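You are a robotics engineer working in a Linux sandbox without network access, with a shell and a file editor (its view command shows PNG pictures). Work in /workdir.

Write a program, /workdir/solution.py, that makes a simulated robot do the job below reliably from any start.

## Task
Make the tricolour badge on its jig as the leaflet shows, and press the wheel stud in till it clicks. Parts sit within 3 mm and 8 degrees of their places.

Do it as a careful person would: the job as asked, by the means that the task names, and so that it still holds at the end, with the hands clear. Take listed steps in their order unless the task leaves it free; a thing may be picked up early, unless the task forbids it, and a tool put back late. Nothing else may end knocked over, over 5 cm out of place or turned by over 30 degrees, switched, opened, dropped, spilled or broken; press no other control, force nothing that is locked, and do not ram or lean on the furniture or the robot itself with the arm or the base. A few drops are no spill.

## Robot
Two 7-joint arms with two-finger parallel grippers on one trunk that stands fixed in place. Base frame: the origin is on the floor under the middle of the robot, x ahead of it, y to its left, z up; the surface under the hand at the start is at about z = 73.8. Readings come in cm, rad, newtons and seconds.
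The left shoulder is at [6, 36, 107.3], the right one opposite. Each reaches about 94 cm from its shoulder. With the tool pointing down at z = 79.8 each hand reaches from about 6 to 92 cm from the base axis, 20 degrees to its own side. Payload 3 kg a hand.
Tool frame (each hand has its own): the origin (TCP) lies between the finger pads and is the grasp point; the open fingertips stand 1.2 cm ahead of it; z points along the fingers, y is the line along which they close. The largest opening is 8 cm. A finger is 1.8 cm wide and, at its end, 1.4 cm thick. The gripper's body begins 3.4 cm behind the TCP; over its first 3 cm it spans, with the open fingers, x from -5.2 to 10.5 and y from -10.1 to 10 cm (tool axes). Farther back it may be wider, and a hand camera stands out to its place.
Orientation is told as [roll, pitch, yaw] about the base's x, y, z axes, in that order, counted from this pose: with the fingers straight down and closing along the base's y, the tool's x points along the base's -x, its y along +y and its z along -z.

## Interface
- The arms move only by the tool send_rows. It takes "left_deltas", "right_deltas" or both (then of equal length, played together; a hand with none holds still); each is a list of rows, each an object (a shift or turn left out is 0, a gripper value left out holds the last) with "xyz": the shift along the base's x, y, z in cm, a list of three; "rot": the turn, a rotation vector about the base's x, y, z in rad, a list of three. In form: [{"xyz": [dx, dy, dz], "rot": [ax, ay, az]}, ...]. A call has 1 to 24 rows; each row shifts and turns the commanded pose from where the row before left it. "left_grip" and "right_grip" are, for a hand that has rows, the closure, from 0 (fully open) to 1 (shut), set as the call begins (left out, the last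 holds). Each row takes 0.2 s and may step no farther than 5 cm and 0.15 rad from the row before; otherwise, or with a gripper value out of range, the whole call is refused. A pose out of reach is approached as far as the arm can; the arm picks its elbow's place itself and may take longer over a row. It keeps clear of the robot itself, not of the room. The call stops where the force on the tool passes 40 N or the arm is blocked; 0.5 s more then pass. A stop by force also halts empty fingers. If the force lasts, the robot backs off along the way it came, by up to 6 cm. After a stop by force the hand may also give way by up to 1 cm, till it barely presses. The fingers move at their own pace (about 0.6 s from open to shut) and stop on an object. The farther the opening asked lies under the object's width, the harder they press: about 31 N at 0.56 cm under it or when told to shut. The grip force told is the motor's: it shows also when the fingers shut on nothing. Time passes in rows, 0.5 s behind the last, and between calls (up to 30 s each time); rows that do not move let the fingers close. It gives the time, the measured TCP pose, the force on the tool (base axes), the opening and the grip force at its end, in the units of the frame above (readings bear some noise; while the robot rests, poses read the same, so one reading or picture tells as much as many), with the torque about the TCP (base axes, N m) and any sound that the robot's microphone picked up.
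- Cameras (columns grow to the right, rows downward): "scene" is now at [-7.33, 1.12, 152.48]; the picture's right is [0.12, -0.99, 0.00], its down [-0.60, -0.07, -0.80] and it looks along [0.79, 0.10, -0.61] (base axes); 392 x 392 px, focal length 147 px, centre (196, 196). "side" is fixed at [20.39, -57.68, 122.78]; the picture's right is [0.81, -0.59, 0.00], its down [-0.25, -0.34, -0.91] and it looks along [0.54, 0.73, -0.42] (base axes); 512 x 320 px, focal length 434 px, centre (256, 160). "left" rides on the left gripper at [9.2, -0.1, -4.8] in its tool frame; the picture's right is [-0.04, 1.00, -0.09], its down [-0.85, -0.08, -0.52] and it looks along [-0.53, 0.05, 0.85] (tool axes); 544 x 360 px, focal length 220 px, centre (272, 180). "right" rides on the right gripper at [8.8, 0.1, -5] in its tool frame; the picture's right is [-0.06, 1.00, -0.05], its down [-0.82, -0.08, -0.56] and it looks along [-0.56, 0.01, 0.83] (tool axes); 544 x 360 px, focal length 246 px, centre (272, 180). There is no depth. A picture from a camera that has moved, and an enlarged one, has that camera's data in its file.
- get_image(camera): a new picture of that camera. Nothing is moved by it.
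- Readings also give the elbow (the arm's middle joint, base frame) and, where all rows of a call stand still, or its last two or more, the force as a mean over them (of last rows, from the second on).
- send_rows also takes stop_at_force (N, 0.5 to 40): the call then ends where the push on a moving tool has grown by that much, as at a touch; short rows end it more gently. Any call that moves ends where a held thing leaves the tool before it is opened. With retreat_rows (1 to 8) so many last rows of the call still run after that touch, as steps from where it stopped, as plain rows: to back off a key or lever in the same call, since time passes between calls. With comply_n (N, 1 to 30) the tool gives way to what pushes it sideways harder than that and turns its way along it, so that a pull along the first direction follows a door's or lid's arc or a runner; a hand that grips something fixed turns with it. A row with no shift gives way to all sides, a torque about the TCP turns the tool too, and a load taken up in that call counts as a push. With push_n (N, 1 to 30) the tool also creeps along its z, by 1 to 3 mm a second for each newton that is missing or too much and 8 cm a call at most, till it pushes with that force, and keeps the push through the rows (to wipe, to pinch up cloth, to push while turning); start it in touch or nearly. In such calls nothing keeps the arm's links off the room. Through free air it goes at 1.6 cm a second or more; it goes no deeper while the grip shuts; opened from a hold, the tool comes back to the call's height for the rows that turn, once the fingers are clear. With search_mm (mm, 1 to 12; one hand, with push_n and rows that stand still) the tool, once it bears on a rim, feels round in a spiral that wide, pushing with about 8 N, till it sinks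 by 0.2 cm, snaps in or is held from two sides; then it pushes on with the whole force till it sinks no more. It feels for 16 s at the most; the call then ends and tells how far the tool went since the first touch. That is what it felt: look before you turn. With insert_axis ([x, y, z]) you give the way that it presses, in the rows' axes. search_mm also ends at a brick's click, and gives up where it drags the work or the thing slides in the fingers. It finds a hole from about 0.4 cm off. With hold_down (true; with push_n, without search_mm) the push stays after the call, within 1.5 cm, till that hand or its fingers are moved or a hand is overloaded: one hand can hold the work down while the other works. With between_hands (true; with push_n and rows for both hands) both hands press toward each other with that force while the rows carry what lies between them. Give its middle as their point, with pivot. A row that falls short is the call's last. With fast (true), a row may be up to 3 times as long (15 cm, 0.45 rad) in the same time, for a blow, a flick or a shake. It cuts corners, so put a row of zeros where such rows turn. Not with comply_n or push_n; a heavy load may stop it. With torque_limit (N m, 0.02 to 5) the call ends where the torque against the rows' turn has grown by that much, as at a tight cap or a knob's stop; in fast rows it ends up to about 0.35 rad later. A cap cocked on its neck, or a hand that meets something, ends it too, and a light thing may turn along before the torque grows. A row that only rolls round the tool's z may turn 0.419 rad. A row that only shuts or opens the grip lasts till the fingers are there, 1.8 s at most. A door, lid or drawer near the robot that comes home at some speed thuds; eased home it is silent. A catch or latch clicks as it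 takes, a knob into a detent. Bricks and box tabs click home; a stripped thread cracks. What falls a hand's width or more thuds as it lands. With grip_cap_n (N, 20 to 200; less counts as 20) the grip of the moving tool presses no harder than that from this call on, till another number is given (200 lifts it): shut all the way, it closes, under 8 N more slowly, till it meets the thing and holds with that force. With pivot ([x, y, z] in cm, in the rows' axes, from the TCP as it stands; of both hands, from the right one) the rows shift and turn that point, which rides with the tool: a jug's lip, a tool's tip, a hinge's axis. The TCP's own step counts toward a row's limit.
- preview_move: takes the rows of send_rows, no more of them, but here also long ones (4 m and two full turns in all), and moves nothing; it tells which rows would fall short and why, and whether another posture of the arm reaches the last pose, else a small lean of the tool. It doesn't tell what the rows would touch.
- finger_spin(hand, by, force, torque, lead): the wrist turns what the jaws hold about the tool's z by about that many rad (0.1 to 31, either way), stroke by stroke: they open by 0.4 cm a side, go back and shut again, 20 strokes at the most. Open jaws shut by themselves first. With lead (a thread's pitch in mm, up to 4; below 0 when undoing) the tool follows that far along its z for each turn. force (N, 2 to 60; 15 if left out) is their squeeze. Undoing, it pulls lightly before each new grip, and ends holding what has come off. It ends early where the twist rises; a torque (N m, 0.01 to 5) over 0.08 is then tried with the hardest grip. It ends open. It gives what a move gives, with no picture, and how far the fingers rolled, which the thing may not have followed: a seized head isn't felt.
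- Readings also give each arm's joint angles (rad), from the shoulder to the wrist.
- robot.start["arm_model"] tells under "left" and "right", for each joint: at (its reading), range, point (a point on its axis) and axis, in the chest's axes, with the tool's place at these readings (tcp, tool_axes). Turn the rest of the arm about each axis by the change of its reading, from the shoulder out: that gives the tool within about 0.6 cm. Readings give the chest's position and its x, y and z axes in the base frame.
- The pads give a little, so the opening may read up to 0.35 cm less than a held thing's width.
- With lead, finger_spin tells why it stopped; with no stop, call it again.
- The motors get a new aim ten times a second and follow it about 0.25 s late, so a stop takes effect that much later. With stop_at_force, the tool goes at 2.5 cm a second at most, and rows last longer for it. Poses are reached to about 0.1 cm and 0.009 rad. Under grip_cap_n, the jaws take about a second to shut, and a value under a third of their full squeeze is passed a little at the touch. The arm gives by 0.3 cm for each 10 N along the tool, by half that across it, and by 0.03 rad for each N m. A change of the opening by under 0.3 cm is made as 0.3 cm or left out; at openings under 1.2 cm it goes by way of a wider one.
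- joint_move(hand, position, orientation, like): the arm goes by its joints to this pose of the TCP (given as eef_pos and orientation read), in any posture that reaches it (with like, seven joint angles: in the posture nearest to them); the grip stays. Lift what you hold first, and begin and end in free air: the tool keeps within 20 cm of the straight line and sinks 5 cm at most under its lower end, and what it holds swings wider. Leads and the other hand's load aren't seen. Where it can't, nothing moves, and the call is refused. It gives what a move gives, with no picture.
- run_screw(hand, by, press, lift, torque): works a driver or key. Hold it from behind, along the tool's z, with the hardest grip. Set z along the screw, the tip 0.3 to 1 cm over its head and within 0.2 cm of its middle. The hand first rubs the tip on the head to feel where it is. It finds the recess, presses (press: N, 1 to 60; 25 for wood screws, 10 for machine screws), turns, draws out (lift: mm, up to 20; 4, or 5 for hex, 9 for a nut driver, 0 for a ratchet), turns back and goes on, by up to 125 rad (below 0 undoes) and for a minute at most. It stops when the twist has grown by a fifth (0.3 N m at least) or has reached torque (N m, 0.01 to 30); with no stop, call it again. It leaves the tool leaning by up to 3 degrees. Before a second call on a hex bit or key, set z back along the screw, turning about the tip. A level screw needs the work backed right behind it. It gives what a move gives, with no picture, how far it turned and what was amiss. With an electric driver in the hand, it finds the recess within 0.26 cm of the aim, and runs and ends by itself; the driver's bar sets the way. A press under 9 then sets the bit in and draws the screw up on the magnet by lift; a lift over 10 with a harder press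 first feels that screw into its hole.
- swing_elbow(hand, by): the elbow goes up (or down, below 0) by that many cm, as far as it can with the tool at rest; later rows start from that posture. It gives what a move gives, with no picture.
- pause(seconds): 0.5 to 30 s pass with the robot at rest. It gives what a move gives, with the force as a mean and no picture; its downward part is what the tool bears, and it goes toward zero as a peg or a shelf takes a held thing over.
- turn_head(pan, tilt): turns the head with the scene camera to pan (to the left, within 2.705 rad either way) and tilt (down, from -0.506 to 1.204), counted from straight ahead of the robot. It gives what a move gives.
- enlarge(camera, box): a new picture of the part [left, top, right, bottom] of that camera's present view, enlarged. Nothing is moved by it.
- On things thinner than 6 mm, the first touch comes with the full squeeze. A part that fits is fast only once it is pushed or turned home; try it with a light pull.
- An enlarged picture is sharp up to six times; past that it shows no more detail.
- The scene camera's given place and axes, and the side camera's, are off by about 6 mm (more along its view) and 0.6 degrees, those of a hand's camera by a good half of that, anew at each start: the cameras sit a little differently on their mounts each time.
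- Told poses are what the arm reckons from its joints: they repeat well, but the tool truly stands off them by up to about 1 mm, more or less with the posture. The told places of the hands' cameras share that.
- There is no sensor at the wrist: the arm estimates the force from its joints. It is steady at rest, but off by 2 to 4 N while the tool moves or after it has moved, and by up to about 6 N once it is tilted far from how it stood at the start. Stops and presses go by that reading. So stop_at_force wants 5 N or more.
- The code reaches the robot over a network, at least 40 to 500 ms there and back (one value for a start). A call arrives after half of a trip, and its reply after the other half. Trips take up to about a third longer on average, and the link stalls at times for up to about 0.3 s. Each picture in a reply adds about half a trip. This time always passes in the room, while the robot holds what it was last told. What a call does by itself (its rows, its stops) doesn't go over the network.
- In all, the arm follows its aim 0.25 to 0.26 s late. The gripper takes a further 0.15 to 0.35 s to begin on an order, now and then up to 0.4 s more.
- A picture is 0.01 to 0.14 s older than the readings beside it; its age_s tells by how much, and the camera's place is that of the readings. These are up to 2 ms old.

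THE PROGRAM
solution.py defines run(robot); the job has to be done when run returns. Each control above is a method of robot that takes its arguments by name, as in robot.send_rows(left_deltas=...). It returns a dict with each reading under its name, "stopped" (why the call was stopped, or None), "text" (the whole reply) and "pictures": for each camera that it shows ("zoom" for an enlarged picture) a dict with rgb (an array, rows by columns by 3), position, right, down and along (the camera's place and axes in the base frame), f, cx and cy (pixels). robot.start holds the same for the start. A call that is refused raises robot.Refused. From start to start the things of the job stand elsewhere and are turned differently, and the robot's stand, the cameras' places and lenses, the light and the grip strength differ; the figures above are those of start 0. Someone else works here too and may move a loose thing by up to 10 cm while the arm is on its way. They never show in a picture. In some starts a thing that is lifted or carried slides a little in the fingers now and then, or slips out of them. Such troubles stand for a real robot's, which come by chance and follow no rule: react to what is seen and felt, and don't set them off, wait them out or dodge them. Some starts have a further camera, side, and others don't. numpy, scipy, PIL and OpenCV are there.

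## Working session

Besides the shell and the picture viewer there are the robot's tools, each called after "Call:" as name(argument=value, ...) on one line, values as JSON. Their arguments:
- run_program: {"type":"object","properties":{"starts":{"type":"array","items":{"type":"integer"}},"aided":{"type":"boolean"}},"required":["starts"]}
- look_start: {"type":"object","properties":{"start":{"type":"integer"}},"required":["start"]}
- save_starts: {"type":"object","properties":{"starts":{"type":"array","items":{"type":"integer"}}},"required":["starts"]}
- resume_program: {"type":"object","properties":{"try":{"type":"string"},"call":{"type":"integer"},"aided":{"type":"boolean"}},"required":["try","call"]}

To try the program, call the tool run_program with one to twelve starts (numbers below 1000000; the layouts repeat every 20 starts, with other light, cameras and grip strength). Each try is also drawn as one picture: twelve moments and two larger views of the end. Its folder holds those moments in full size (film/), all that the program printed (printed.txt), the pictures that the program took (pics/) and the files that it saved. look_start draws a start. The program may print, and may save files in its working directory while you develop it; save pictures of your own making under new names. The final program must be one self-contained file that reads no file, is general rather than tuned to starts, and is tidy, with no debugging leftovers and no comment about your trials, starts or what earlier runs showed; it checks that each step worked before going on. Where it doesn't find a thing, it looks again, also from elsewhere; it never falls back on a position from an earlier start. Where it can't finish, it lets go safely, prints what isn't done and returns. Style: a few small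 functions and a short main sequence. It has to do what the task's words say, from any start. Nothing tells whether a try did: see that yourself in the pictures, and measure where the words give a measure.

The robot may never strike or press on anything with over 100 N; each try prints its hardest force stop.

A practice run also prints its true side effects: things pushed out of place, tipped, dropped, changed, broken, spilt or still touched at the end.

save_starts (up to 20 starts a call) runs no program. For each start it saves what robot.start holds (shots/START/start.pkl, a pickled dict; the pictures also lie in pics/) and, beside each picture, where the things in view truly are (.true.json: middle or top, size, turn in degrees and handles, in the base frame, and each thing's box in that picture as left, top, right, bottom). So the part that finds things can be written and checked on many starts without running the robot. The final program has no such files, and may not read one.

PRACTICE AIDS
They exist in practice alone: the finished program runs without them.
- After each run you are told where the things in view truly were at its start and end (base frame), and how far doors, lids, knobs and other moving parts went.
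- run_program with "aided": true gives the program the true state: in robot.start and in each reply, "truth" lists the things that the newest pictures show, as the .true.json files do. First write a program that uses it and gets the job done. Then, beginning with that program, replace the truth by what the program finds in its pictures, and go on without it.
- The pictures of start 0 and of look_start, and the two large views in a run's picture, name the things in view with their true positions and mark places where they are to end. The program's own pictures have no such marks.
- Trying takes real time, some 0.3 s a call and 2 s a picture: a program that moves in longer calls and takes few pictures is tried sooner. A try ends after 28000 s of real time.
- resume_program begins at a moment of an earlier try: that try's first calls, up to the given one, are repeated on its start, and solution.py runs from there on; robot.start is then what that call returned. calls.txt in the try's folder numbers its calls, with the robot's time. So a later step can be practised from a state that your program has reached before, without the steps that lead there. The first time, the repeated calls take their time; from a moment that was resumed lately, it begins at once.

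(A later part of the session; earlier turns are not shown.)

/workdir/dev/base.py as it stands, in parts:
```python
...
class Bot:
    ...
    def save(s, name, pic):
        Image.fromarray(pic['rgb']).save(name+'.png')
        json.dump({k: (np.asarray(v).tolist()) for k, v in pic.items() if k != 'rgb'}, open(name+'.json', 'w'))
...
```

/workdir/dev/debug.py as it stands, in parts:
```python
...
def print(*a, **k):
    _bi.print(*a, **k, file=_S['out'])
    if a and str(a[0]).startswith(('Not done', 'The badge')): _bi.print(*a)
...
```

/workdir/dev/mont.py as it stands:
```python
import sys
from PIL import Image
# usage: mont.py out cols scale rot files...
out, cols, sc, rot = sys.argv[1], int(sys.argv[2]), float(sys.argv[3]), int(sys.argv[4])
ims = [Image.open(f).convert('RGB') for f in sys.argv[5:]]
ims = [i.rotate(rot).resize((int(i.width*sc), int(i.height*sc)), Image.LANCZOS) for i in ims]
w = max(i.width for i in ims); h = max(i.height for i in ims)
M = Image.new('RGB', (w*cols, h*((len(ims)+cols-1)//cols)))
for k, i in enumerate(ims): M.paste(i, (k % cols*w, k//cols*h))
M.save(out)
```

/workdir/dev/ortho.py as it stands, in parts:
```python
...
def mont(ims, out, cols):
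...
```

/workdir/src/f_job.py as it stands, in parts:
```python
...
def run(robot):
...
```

Call:
run_program(starts=[121,122,123,124,125,126,127,129,131,132])

```text
start 121: the program ran to its end; ended at 600 s after 423 calls; force stops 0; side effects: none; picture: runs/051_start121/film.png
truly, at the start (base frame, cm): badge back middle [75.0, 15.2, 76.8], turned -134.0 degrees; badge tail middle [59.7, 17.3, 76.8], turned -98.0 degrees; badge tail middle [61.0, 22.5, 76.8], turned -93.0 degrees; badge tail middle [60.8, 27.1, 76.8], turned 75.0 degrees; pleated fan middle [58.0, -11.2, 77.0], turned -96.0 degrees; pleated fan middle [64.8, -11.8, 77.0], turned -96.0 degrees; pleated fan middle [71.5, -12.5, 77.0], turned -96.0 degrees; large rosette middle [53.5, -23.9, 76.4], turned -59.0 degrees; small rosette middle [65.4, -21.6, 76.9], turned 120.0 degrees; wheel stud middle [70.0, -28.0, 75.7], turned 159.0 degrees; tail board middle [65.1, 21.4, 75.8], turned -97.0 degrees; badge jig middle [64.0, 3.0, 77.0], turned -103.0 degrees; rosette board middle [64.4, -16.6, 76.7], turned -96.0 degrees; white t-shirt middle [66.6, -54.8, 78.8], its own corners (two of the hem, then the upper outer ends) [[67.0, -48.6, 75.4], [67.0, -54.9, 75.4], [56.9, -58.0, 75.4], [74.7, -50.5, 75.4]], the middle of its top edge [65.6, -63.8, 75.6], 19% lying open; laundry tray middle [66.0, -54.6, 77.6], turned -94.0 degrees; badge leaflet middle [92.9, -0.4, 88.1], turned -94.0 degrees
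truly, at the end (base frame, cm): badge back middle [68.4, 1.9, 78.7], turned -103.0 degrees; badge tail middle [62.5, 6.5, 78.8], turned -117.0 degrees; badge tail middle [61.1, 3.7, 78.8], turned -103.0 degrees; badge tail middle [61.0, 0.6, 78.8], turned -90.0 degrees; pleated fan middle [67.4, 0.0, 79.4], turned 136.0 degrees; pleated fan middle [71.4, 1.3, 79.4], turned -102.0 degrees; pleated fan middle [68.3, 4.1, 79.4], turned 18.0 degrees; large rosette middle [69.1, 1.7, 79.9], turned -58.0 degrees; small rosette middle [69.1, 1.8, 80.6], turned 123.0 degrees; wheel stud middle [69.1, 1.8, 80.3], turned 111.0 degrees; white t-shirt middle [66.6, -54.8, 78.8], its own corners (two of the hem, then the upper outer ends) [[67.0, -48.6, 75.4], [67.0, -54.9, 75.4], [56.9, -58.0, 75.4], [74.7, -50.5, 75.4]], the middle of its top edge [65.6, -63.8, 75.6], 19% lying open; laundry tray middle [66.0, -54.6, 77.6], turned -94.0 degrees; tail board middle [65.1, 21.4, 75.8], turned -97.0 degrees; rosette board middle [64.4, -16.6, 76.7], turned -96.0 degrees
The badge is made and its stud has clicked in.

start 122: the program ran to its end; ended at 720 s after 429 calls; force stops 0; side effects: none; picture: runs/051_start122/film.png
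truly, at the start (base frame, cm): badge back middle [83.3, 26.1, 74.2], turned -84.0 degrees; badge tail middle [67.1, 11.9, 75.1], turned 97.0 degrees; badge tail middle [67.0, 21.8, 75.1], turned -92.0 degrees; badge tail middle [67.0, 16.8, 75.1], turned -81.0 degrees; pleated fan middle [66.6, -15.8, 75.3], turned -96.0 degrees; pleated fan middle [73.4, -16.5, 75.3], turned -96.0 degrees; pleated fan middle [80.1, -17.3, 75.3], turned -136.0 degrees; large rosette middle [62.2, -29.3, 74.6], turned -127.0 degrees; small rosette middle [73.9, -26.2, 75.1], turned -96.0 degrees; wheel stud middle [62.2, -18.7, 74.3], turned -147.0 degrees; tail board middle [71.7, 16.9, 74.0], turned -91.0 degrees; rosette board middle [73.0, -21.3, 75.0], turned -96.0 degrees; badge jig middle [70.7, -0.5, 75.3], turned -96.0 degrees
truly, at the end (base frame, cm): badge back middle [75.2, -1.0, 76.9], turned -96.0 degrees; badge tail middle [68.7, 2.7, 77.0], turned -110.0 degrees; badge tail middle [67.7, -0.2, 77.0], turned -96.0 degrees; badge tail middle [68.1, -3.3, 77.0], turned -82.0 degrees; pleated fan middle [74.8, 1.1, 77.7], turned 25.0 degrees; pleated fan middle [78.1, -1.4, 77.7], turned -95.0 degrees; pleated fan middle [74.4, -3.1, 77.7], turned 144.0 degrees; large rosette middle [75.8, -1.2, 78.1], turned -124.0 degrees; small rosette middle [75.8, -1.1, 78.8], turned -78.0 degrees; wheel stud middle [75.8, -1.1, 78.6], turned -117.0 degrees
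white tail: stopped in row 8 (left hand): the held thing left the tool; the commanded pose is now the measured one
The badge is made and its stud has clicked in.

start 123: the program ran to its end; ended at 553 s after 364 calls; force stops 0; side effects: none; picture: runs/051_start123/film.png
truly, at the start (base frame, cm): badge back middle [75.9, 8.9, 76.0], turned 59.0 degrees; badge tail middle [62.9, 13.8, 76.2], turned -99.0 degrees; badge tail middle [63.2, 19.0, 76.2], turned -88.0 degrees; badge tail middle [63.2, 9.3, 76.2], turned -91.0 degrees; pleated fan middle [57.4, -20.5, 76.4], turned -94.0 degrees; pleated fan middle [64.2, -21.0, 76.4], turned -94.0 degrees; pleated fan middle [71.0, -21.4, 76.4], turned -94.0 degrees; large rosette middle [55.1, -33.9, 75.8], turned 35.0 degrees; small rosette middle [69.6, -33.4, 75.8], turned -92.0 degrees; wheel stud middle [75.9, -33.2, 75.1], turned -154.0 degrees; tail board middle [67.6, 14.0, 75.2], turned -91.0 degrees; badge jig middle [66.0, -6.6, 76.4], turned -93.0 degrees; rosette board middle [64.0, -25.8, 76.1], turned -94.0 degrees; badge leaflet middle [92.2, 2.3, 87.5], turned -96.0 degrees; white t-shirt middle [68.5, -61.0, 78.1], its own corners (two of the hem, then the upper outer ends) [[68.7, -54.8, 74.8], [68.9, -61.1, 74.8], [59.0, -64.6, 74.8], [76.4, -56.4, 74.8]], the middle of its top edge [67.9, -70.1, 75.0], 19% lying open; laundry tray middle [67.9, -60.9, 77.0], turned -92.0 degrees
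truly, at the end (base frame, cm): badge back middle [70.6, -6.8, 78.1], turned -93.0 degrees; badge tail middle [63.9, -3.4, 78.2], turned -107.0 degrees; badge tail middle [63.1, -6.4, 78.2], turned -93.0 degrees; badge tail middle [63.6, -9.5, 78.2], turned -79.0 degrees; pleated fan middle [70.2, -4.7, 78.8], turned 28.0 degrees; pleated fan middle [70.0, -8.9, 78.8], turned 148.0 degrees; pleated fan middle [73.7, -7.0, 78.8], turned -91.0 degrees; large rosette middle [71.3, -6.9, 79.2], turned 40.0 degrees; small rosette middle [71.3, -6.9, 79.9], turned -91.0 degrees; wheel stud middle [71.3, -6.9, 79.7], turned -141.0 degrees; rosette board middle [63.9, -25.8, 76.1], turned -94.0 degrees; white t-shirt middle [68.5, -61.0, 78.1], its own corners (two of the hem, then the upper outer ends) [[68.7, -54.8, 74.8], [68.9, -61.1, 74.8], [59.0, -64.6, 74.8], [76.4, -56.4, 74.8]], the middle of its top edge [67.9, -70.1, 75.0], 19% lying open; laundry tray middle [67.9, -60.9, 77.0], turned -92.0 degrees
The badge is made and its stud has clicked in.

start 124: the program ran to its end; ended at 615 s after 380 calls; force stops 0; side effects: none; picture: runs/051_start124/film.png
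truly, at the start (base frame, cm): badge back middle [75.9, 34.5, 74.9], turned 42.0 degrees; badge tail middle [61.9, 25.2, 75.2], turned -83.0 degrees; badge tail middle [64.3, 35.1, 75.2], turned -105.0 degrees; badge tail middle [63.0, 29.6, 75.2], turned -109.0 degrees; pleated fan middle [62.4, -8.4, 75.4], turned -74.0 degrees; pleated fan middle [68.9, -6.5, 75.4], turned -74.0 degrees; pleated fan middle [75.5, -4.7, 75.4], turned -74.0 degrees; large rosette middle [58.9, -20.2, 73.8], turned 84.0 degrees; small rosette middle [70.1, -17.7, 74.7], turned -23.0 degrees; wheel stud middle [80.3, -19.6, 74.4], turned 162.0 degrees; rosette board middle [70.4, -11.1, 75.1], turned -74.0 degrees; white t-shirt middle [76.7, -46.3, 77.1], its own corners (two of the hem, then the upper outer ends) [[76.3, -40.1, 73.8], [77.1, -46.4, 73.8], [67.6, -50.8, 73.7], [84.2, -41.0, 73.7]], the middle of its top edge [76.9, -55.4, 74.0], 19% lying open; laundry tray middle [76.1, -46.3, 76.0], turned -86.0 degrees; tail board middle [67.3, 29.3, 74.1], turned -100.0 degrees; badge jig middle [67.3, 8.7, 75.4], turned -83.0 degrees; badge leaflet middle [93.6, 6.1, 86.5], turned -81.0 degrees
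truly, at the end (base frame, cm): badge back middle [71.7, 9.3, 77.0], turned -83.0 degrees; badge tail middle [64.5, 11.4, 77.1], turned -97.0 degrees; badge tail middle [64.3, 8.3, 77.1], turned -83.0 degrees; badge tail middle [65.3, 5.3, 77.1], turned -68.0 degrees; pleated fan middle [70.9, 11.3, 77.8], turned 36.0 degrees; pleated fan middle [74.8, 9.7, 77.8], turned -82.0 degrees; pleated fan middle [71.4, 7.2, 77.8], turned 157.0 degrees; large rosette middle [72.3, 9.4, 78.2], turned 85.0 degrees; small rosette middle [72.4, 9.4, 78.9], turned -21.0 degrees; wheel stud middle [72.4, 9.4, 78.7], turned -114.0 degrees; tail board middle [67.3, 29.3, 74.1], turned -100.0 degrees; white t-shirt middle [76.7, -46.3, 77.1], its own corners (two of the hem, then the upper outer ends) [[76.3, -40.1, 73.8], [77.1, -46.4, 73.8], [67.6, -50.8, 73.7], [84.2, -41.0, 73.7]], the middle of its top edge [76.9, -55.4, 74.0], 19% lying open
The badge is made and its stud has clicked in.

start 125: the program ran to its end; ended at 568 s after 383 calls; force stops 0; side effects: none; picture: runs/051_start125/film.png
truly, at the start (base frame, cm): badge back middle [71.9, 15.3, 74.6], turned -101.0 degrees; badge tail middle [57.6, 25.4, 75.0], turned -92.0 degrees; badge tail middle [58.6, 15.8, 75.0], turned -87.0 degrees; badge tail middle [58.5, 20.7, 75.0], turned -86.0 degrees; pleated fan middle [52.2, -11.5, 75.2], turned -110.0 degrees; pleated fan middle [59.0, -11.5, 75.2], turned -120.0 degrees; pleated fan middle [65.8, -11.5, 75.2], turned -113.0 degrees; large rosette middle [52.8, -24.7, 74.7], turned 97.0 degrees; small rosette middle [62.3, -27.4, 73.7], turned -177.0 degrees; wheel stud middle [68.4, -23.2, 75.1], turned 127.0 degrees; tail board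 middle [62.6, 20.9, 73.9], turned -87.0 degrees; rosette board middle [59.2, -16.3, 74.9], turned -90.0 degrees; badge jig middle [62.2, 2.9, 75.2], turned -89.0 degrees; white t-shirt middle [65.2, -53.3, 76.9], its own corners (two of the hem, then the upper outer ends) [[65.3, -47.1, 73.6], [65.6, -53.4, 73.6], [55.8, -57.1, 73.5], [73.1, -48.5, 73.5]], the middle of its top edge [64.7, -62.3, 73.8], 19% lying open; laundry tray middle [64.6, -53.2, 75.8], turned -91.0 degrees
truly, at the end (base frame, cm): badge back middle [66.8, 2.9, 76.8], turned -89.0 degrees; badge tail middle [59.8, 5.8, 76.9], turned -103.0 degrees; badge tail middle [59.2, 2.8, 76.9], turned -90.0 degrees; badge tail middle [59.9, -0.2, 76.9], turned -76.0 degrees; pleated fan middle [66.3, 5.0, 77.6], turned 31.0 degrees; pleated fan middle [69.8, 2.9, 77.6], turned -89.0 degrees; pleated fan middle [66.3, 0.7, 77.6], turned 149.0 degrees; large rosette middle [67.5, 2.9, 78.0], turned 100.0 degrees; small rosette middle [67.5, 2.9, 78.7], turned -180.0 degrees; wheel stud middle [67.4, 2.9, 78.5], turned -128.0 degrees; white t-shirt middle [65.2, -53.3, 76.9], its own corners (two of the hem, then the upper outer ends) [[65.3, -47.1, 73.6], [65.6, -53.4, 73.6], [55.8, -57.1, 73.5], [73.1, -48.5, 73.5]], the middle of its top edge [64.7, -62.3, 73.8], 19% lying open; laundry tray middle [64.6, -53.2, 75.8], turned -91.0 degrees; tail board middle [62.6, 20.9, 73.9], turned -87.0 degrees; rosette board middle [59.0, -16.0, 74.9], turned -89.0 degrees; flag middle [70.0, 55.9, 74.9], its own corners [[67.1, 48.3, 73.5], [64.2, 58.0, 73.1], [64.7, 64.6, 73.1], [79.5, 52.4, 73.2]], 36% lying open
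The badge is made and its stud has clicked in.

start 126: the program ran to its end; ended at 627 s after 426 calls; force stops 0; side effects: none; picture: runs/051_start126/film.png
truly, at the start (base frame, cm): badge back middle [74.8, 22.0, 75.4], turned 77.0 degrees; badge tail middle [63.6, 16.1, 75.4], turned -78.0 degrees; badge tail middle [65.1, 11.6, 75.4], turned 85.0 degrees; badge tail middle [62.3, 21.3, 75.4], turned 105.0 degrees; pleated fan middle [64.1, -17.5, 75.6], turned -102.0 degrees; pleated fan middle [70.7, -18.9, 75.6], turned -137.0 degrees; pleated fan middle [77.4, -20.2, 75.6], turned -102.0 degrees; large rosette middle [76.7, -33.9, 75.0], turned -167.0 degrees; small rosette middle [65.7, -26.0, 75.1], turned 165.0 degrees; wheel stud middle [82.2, -20.2, 74.7], turned 37.0 degrees; tail board middle [67.9, 17.0, 74.4], turned -78.0 degrees; rosette board middle [69.9, -23.6, 75.3], turned -102.0 degrees; badge jig middle [69.0, -4.1, 75.6], turned -107.0 degrees
truly, at the end (base frame, cm): badge back middle [73.3, -5.5, 77.3], turned -106.0 degrees; badge tail middle [67.6, -0.5, 77.4], turned -122.0 degrees; badge tail middle [66.1, -3.3, 77.4], turned -107.0 degrees; badge tail middle [65.8, -6.4, 77.4], turned -94.0 degrees; pleated fan middle [76.3, -6.4, 78.0], turned -104.0 degrees; pleated fan middle [73.3, -3.4, 78.0], turned 14.0 degrees; pleated fan middle [72.3, -7.4, 78.0], turned 135.0 degrees; large rosette middle [73.9, -5.7, 78.5], turned -164.0 degrees; small rosette middle [74.0, -5.7, 79.2], turned 166.0 degrees; wheel stud middle [73.9, -5.7, 78.9], turned -105.0 degrees
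The badge is made and its stud has clicked in.

start 127: the program ran to its end; ended at 834 s after 438 calls; force stops 0; side effects: none; picture: runs/051_start127/film.png
truly, at the start (base frame, cm): badge back middle [74.2, 24.4, 74.8], turned 96.0 degrees; badge tail middle [60.8, 23.9, 75.2], turned 68.0 degrees; badge tail middle [60.2, 19.2, 75.2], turned 64.0 degrees; badge tail middle [59.8, 14.0, 75.2], turned -94.0 degrees; pleated fan middle [49.8, -18.1, 75.4], turned -83.0 degrees; pleated fan middle [56.5, -17.2, 75.4], turned -83.0 degrees; pleated fan middle [63.1, -16.0, 75.4], turned -29.0 degrees; large rosette middle [48.4, -28.0, 74.9], turned 23.0 degrees; small rosette middle [58.5, -30.4, 74.8], turned -145.0 degrees; wheel stud middle [69.5, -26.1, 75.3], turned 24.0 degrees; rosette board middle [57.3, -21.9, 75.1], turned -83.0 degrees; tail board middle [64.4, 18.5, 74.1], turned -99.0 degrees; badge jig middle [63.1, -0.2, 75.4], turned -95.0 degrees; badge leaflet middle [87.8, -13.1, 86.5], turned -91.0 degrees; white t-shirt middle [60.8, -57.0, 77.1], its own corners (two of the hem, then the upper outer ends) [[61.4, -50.8, 73.8], [61.2, -57.2, 73.8], [51.0, -59.9, 73.7], [69.0, -53.0, 73.7]], the middle of its top edge [59.5, -66.0, 74.0], 19% lying open; laundry tray middle [60.2, -56.8, 76.0], turned -96.0 degrees
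truly, at the end (base frame, cm): badge back middle [67.7, -0.6, 77.1], turned -96.0 degrees; badge tail middle [61.1, 3.0, 77.1], turned -109.0 degrees; badge tail middle [60.2, 0.1, 77.1], turned -96.0 degrees; badge tail middle [60.5, -3.0, 77.1], turned -82.0 degrees; pleated fan middle [66.9, -2.6, 77.8], turned 144.0 degrees; pleated fan middle [70.7, -0.9, 77.8], turned -96.0 degrees; pleated fan middle [67.3, 1.5, 77.8], turned 26.0 degrees; large rosette middle [68.3, -0.7, 78.2], turned 21.0 degrees; small rosette middle [68.3, -0.7, 78.9], turned -150.0 degrees; wheel stud middle [68.3, -0.7, 78.7], turned 32.0 degrees; white t-shirt middle [60.8, -57.0, 77.1], its own corners (two of the hem, then the upper outer ends) [[61.4, -50.8, 73.8], [61.2, -57.2, 73.8], [51.0, -59.9, 73.7], [69.0, -53.0, 73.7]], the middle of its top edge [59.5, -66.0, 74.0], 19% lying open; rosette board middle [57.3, -21.9, 75.1], turned -82.0 degrees; laundry tray middle [60.2, -56.8, 76.0], turned -96.0 degrees; tail board middle [64.4, 18.5, 74.1], turned -99.0 degrees
The badge is made and its stud has clicked in.

start 129: the program ran to its end; ended at 984 s after 542 calls; force stops 0; side effects: none; picture: runs/051_start129/film.png
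truly, at the start (base frame, cm): badge back middle [80.3, 10.7, 75.6], turned 58.0 degrees; badge tail middle [69.9, 17.7, 75.9], turned -95.0 degrees; badge tail middle [69.8, 22.6, 75.9], turned 102.0 degrees; badge tail middle [69.0, 13.2, 75.9], turned 71.0 degrees; pleated fan middle [62.2, -15.1, 76.1], turned -102.0 degrees; pleated fan middle [68.9, -16.4, 76.1], turned -66.0 degrees; pleated fan middle [75.5, -17.9, 76.1], turned -102.0 degrees; large rosette middle [58.7, -30.2, 74.7], turned -122.0 degrees; small rosette middle [68.4, -26.2, 75.9], turned -102.0 degrees; wheel stud middle [75.1, -25.1, 76.0], turned -166.0 degrees; tail board middle [74.2, 17.3, 74.8], turned -95.0 degrees; rosette board middle [68.0, -21.2, 75.8], turned -102.0 degrees; badge jig middle [69.8, -1.8, 76.1], turned -96.0 degrees
truly, at the end (base frame, cm): badge back middle [74.3, -2.2, 77.8], turned -97.0 degrees; badge tail middle [67.7, 1.5, 77.8], turned -109.0 degrees; badge tail middle [66.8, -1.4, 77.8], turned -94.0 degrees; badge tail middle [67.2, -4.6, 77.8], turned -80.0 degrees; pleated fan middle [77.4, -2.5, 78.5], turned -95.0 degrees; pleated fan middle [74.0, 0.0, 78.5], turned 25.0 degrees; pleated fan middle [73.5, -4.1, 78.5], turned 142.0 degrees; large rosette middle [74.9, -2.2, 78.9], turned -125.0 degrees; small rosette middle [74.9, -2.2, 79.6], turned -103.0 degrees; wheel stud middle [74.9, -2.2, 79.4], turned -119.0 degrees; white t-shirt middle [69.3, -58.1, 77.8], its own corners (two of the hem, then the upper outer ends) [[69.9, -52.0, 74.5], [69.7, -58.3, 74.5], [59.6, -61.1, 74.5], [77.5, -54.1, 74.5]], the middle of its top edge [68.1, -67.1, 74.7], 19% lying open; laundry tray middle [68.7, -58.0, 76.7], turned -96.0 degrees; rosette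 board middle [68.0, -21.2, 75.8], turned -102.0 degrees
small rosette: stopped in row 13 (right hand): the held thing left the tool; the commanded pose is now the measured one
The badge is made and its stud has clicked in.

start 131: the program ran to its end; ended at 670 s after 405 calls; force stops 0; side effects: none; picture: runs/051_start131/film.png
truly, at the start (base frame, cm): badge back middle [77.4, 21.8, 76.0], turned 174.0 degrees; badge tail middle [60.3, 15.2, 76.8], turned 84.0 degrees; badge tail middle [60.0, 20.0, 76.8], turned -92.0 degrees; badge tail middle [59.9, 24.9, 76.8], turned -107.0 degrees; pleated fan middle [57.0, -12.9, 76.9], turned -69.0 degrees; pleated fan middle [63.8, -12.8, 76.9], turned -63.0 degrees; pleated fan middle [70.6, -12.7, 76.9], turned -89.0 degrees; large rosette middle [52.0, -28.2, 75.6], turned 167.0 degrees; small rosette middle [68.2, -23.3, 76.4], turned -45.0 degrees; wheel stud middle [74.0, -19.8, 76.9], turned -14.0 degrees; tail board middle [64.7, 20.1, 75.7], turned -88.0 degrees; rosette board middle [64.1, -17.6, 76.6], turned -89.0 degrees; badge jig middle [63.1, 1.0, 76.9], turned -94.0 degrees; white t-shirt middle [64.5, -55.3, 78.7], its own corners (two of the hem, then the upper outer ends) [[64.8, -49.1, 75.3], [64.8, -55.4, 75.3], [54.8, -58.6, 75.3], [72.5, -50.9, 75.3]], the middle of its top edge [63.5, -64.3, 75.5], 19% lying open; badge leaflet middle [91.8, 6.2, 88.1], turned -98.0 degrees; laundry tray middle [63.9, -55.1, 77.5], turned -94.0 degrees
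truly, at the end (base frame, cm): badge back middle [67.6, 0.8, 78.6], turned -94.0 degrees; badge tail middle [61.0, 4.3, 78.7], turned -108.0 degrees; badge tail middle [60.1, 1.3, 78.7], turned -93.0 degrees; badge tail middle [60.6, -1.8, 78.7], turned -79.0 degrees; pleated fan middle [66.9, -1.2, 79.3], turned 146.0 degrees; pleated fan middle [67.2, 2.9, 79.3], turned 26.0 degrees; pleated fan middle [70.6, 0.7, 79.3], turned -94.0 degrees; large rosette middle [68.2, 0.8, 79.8], turned 164.0 degrees; small rosette middle [68.3, 0.8, 80.5], turned -38.0 degrees; wheel stud middle [68.3, 0.8, 80.2], turned -25.0 degrees; white t-shirt middle [64.5, -55.3, 78.7], its own corners (two of the hem, then the upper outer ends) [[64.8, -49.1, 75.3], [64.8, -55.4, 75.3], [54.8, -58.6, 75.3], [72.5, -50.9, 75.3]], the middle of its top edge [63.5, -64.3, 75.5], 19% lying open; laundry tray middle [63.9, -55.1, 77.5], turned -94.0 degrees; tail board middle [64.7, 20.1, 75.7], turned -88.0 degrees; rosette board middle [63.9, -17.7, 76.6], turned -88.0 degrees
The badge is made and its stud has clicked in.

start 132: the program ran to its end; ended at 769 s after 443 calls; force stops 0; side effects: none; picture: runs/051_start132/film.png
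truly, at the start (base frame, cm): badge back middle [73.0, 26.9, 74.8], turned 84.0 degrees; badge tail middle [58.4, 21.1, 75.3], turned 93.0 degrees; badge tail middle [58.5, 16.0, 75.0], turned 63.0 degrees; badge tail middle [58.4, 26.1, 75.3], turned -88.0 degrees; pleated fan middle [55.5, -11.7, 75.5], turned -91.0 degrees; pleated fan middle [62.3, -11.8, 75.5], turned -91.0 degrees; pleated fan middle [69.1, -12.0, 75.5], turned -91.0 degrees; large rosette middle [56.1, -21.3, 75.4], turned 143.0 degrees; small rosette middle [62.2, -24.8, 74.9], turned 109.0 degrees; wheel stud middle [62.8, -18.4, 75.5], turned -164.0 degrees; tail board middle [62.9, 21.4, 74.3], turned -88.0 degrees; rosette board middle [62.4, -16.6, 75.2], turned -91.0 degrees; badge jig middle [62.9, 4.2, 75.5], turned -95.0 degrees; flag middle [75.3, 56.5, 75.2], its own corners [[71.9, 49.2, 73.8], [69.6, 59.0, 73.5], [70.6, 65.5, 73.5], [84.6, 52.4, 73.6]], 36% lying open; white t-shirt middle [63.4, -52.1, 77.3], its own corners (two of the hem, then the upper outer ends) [[63.9, -45.9, 73.9], [63.8, -52.3, 73.9], [53.7, -55.3, 73.9], [71.6, -47.9, 73.9]], the middle of its top edge [62.4, -61.1, 74.1], 19% lying open
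truly, at the end (base frame, cm): badge back middle [67.4, 3.8, 77.2], turned -93.0 degrees; badge tail middle [60.8, 7.3, 77.3], turned -109.0 degrees; badge tail middle [59.9, 4.4, 77.3], turned -97.0 degrees; badge tail middle [60.3, 1.2, 77.3], turned -81.0 degrees; pleated fan middle [66.9, 5.8, 77.9], turned 27.0 degrees; pleated fan middle [70.4, 3.5, 77.9], turned -94.0 degrees; pleated fan middle [66.7, 1.7, 77.9], turned 144.0 degrees; large rosette middle [68.1, 3.6, 78.4], turned 136.0 degrees; small rosette middle [68.1, 3.7, 79.1], turned 106.0 degrees; wheel stud middle [68.1, 3.7, 78.8], turned -132.0 degrees; white t-shirt middle [63.4, -52.1, 77.3], its own corners (two of the hem, then the upper outer ends) [[63.9, -45.9, 73.9], [63.8, -52.3, 73.9], [53.7, -55.3, 73.9], [71.6, -47.9, 73.9]], the middle of its top edge [62.4, -61.1, 74.1], 19% lying open; laundry tray middle [62.8, -52.0, 76.1], turned -95.0 degrees; tail board middle [62.9, 21.4, 74.3], turned -88.0 degrees; rosette board middle [62.4, -16.6, 75.2], turned -91.0 degrees
fan: stopped in row 11 (left hand): the held thing left the tool; the commanded pose is now the measured one
The badge is made and its stud has clicked in.
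```

```bash
cd /workdir && ls runs/051_start122/film | tr '\n' ' ' && python - <<'E'
import glob,re
from PIL import Image
rows=[]
for d in sorted(glob.glob('runs/051_*')):
    pics=sorted(glob.glob(d+'/pics/*_zoom.png'),key=lambda f:int(re.findall(r'(\d+)_zoom',f)[0]))
    rows.append(pics[-10])
import subprocess; subprocess.run(['python','dev/mont.py','/tmp/a.jpg','5','0.55','180']+rows)
M=Image.new('RGB',(1500,5*150))
for k,d in enumerate(sorted(glob.glob('runs/051_*'))):
    f=sorted(glob.glob(d+'/film/*'))
    f=[x for x in f if x.endswith(('png','jpg'))]
    print(d,[ (x.split('/')[-1],Image.open(x).size) for x in (f[0],f[-1])])
E
```

```text
00_0s.png 01_27s.png 02_65s.png 03_90s.png 04_131s.png 05_163s.png 06_229s.png 07_287s.png 08_398s.png 09_492s.png 10_646s.png 11_720s.png runs/051_start121 [('00_0s.png', (640, 400)), ('11_600s.png', (640, 400))]
runs/051_start122 [('00_0s.png', (640, 400)), ('11_720s.png', (640, 400))]
runs/051_start123 [('00_0s.png', (640, 400)), ('11_553s.png', (640, 400))]
runs/051_start124 [('00_0s.png', (640, 400)), ('11_615s.png', (640, 400))]
runs/051_start125 [('00_0s.png', (640, 400)), ('11_568s.png', (640, 400))]
runs/051_start126 [('00_0s.png', (640, 400)), ('11_627s.png', (640, 400))]
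runs/051_start127 [('00_0s.png', (640, 400)), ('11_834s.png', (640, 400))]
runs/051_start129 [('00_0s.png', (640, 400)), ('11_984s.png', (640, 400))]
runs/051_start131 [('00_0s.png', (640, 400)), ('11_670s.png', (640, 400))]
runs/051_start132 [('00_0s.png', (640, 400)), ('11_769s.png', (640, 400))]
```

View /tmp/a.jpg

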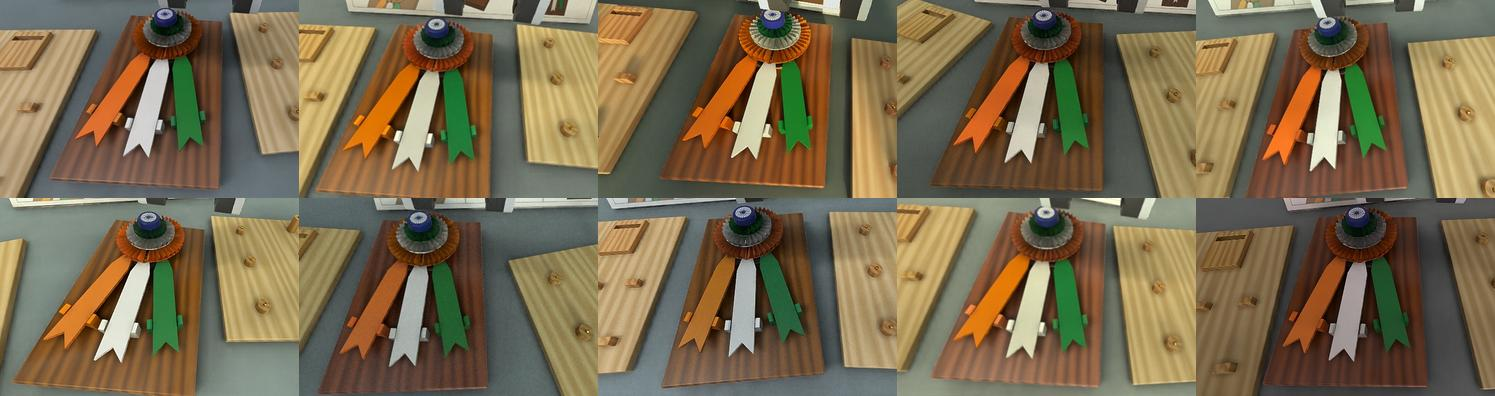

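```bash
cd /workdir && python - <<'E'
import glob
from PIL import Image
M=Image.new('RGB',(5*384,2*240))
for k,s in enumerate((122,123,124,126,129)):
    f=sorted(glob.glob(f'runs/051_start{s}/film/*.png'))
    for j,x in enumerate((f[0],f[-1])):
        im=Image.open(x).convert('RGB')
        if im.getpixel((60,200))==(0,0,0): im=im.crop((240,170,400,270))
        M.paste(im.resize((384,240),Image.LANCZOS),(k*384,j*240))
M.save('/tmp/b.jpg',quality=92)
E
cmp solution.py dev/final_c.py && cmp solution.py runs/051_start132/solution.py && echo same; awk 'length>120' solution.py | wc -l; grep -n -i -E "open\(|pickle|imwrite|truth|debug|start [0-9]|trial" solution.py; python - <<'E'
import ast,re
s=open('/workdir/solution.py').read(); t=ast.parse(s)
names=[n.name for n in ast.walk(t) if isinstance(n,(ast.FunctionDef,ast.ClassDef))]+[x.id for n in t.body if isinstance(n,ast.Assign) for x in ast.walk(n.targets[0]) if isinstance(x,ast.Name)]
print([n for n in names if len(re.findall(r'\b'+n+r'\b',s))<2])
E
```

```text
same
0
['run']
```

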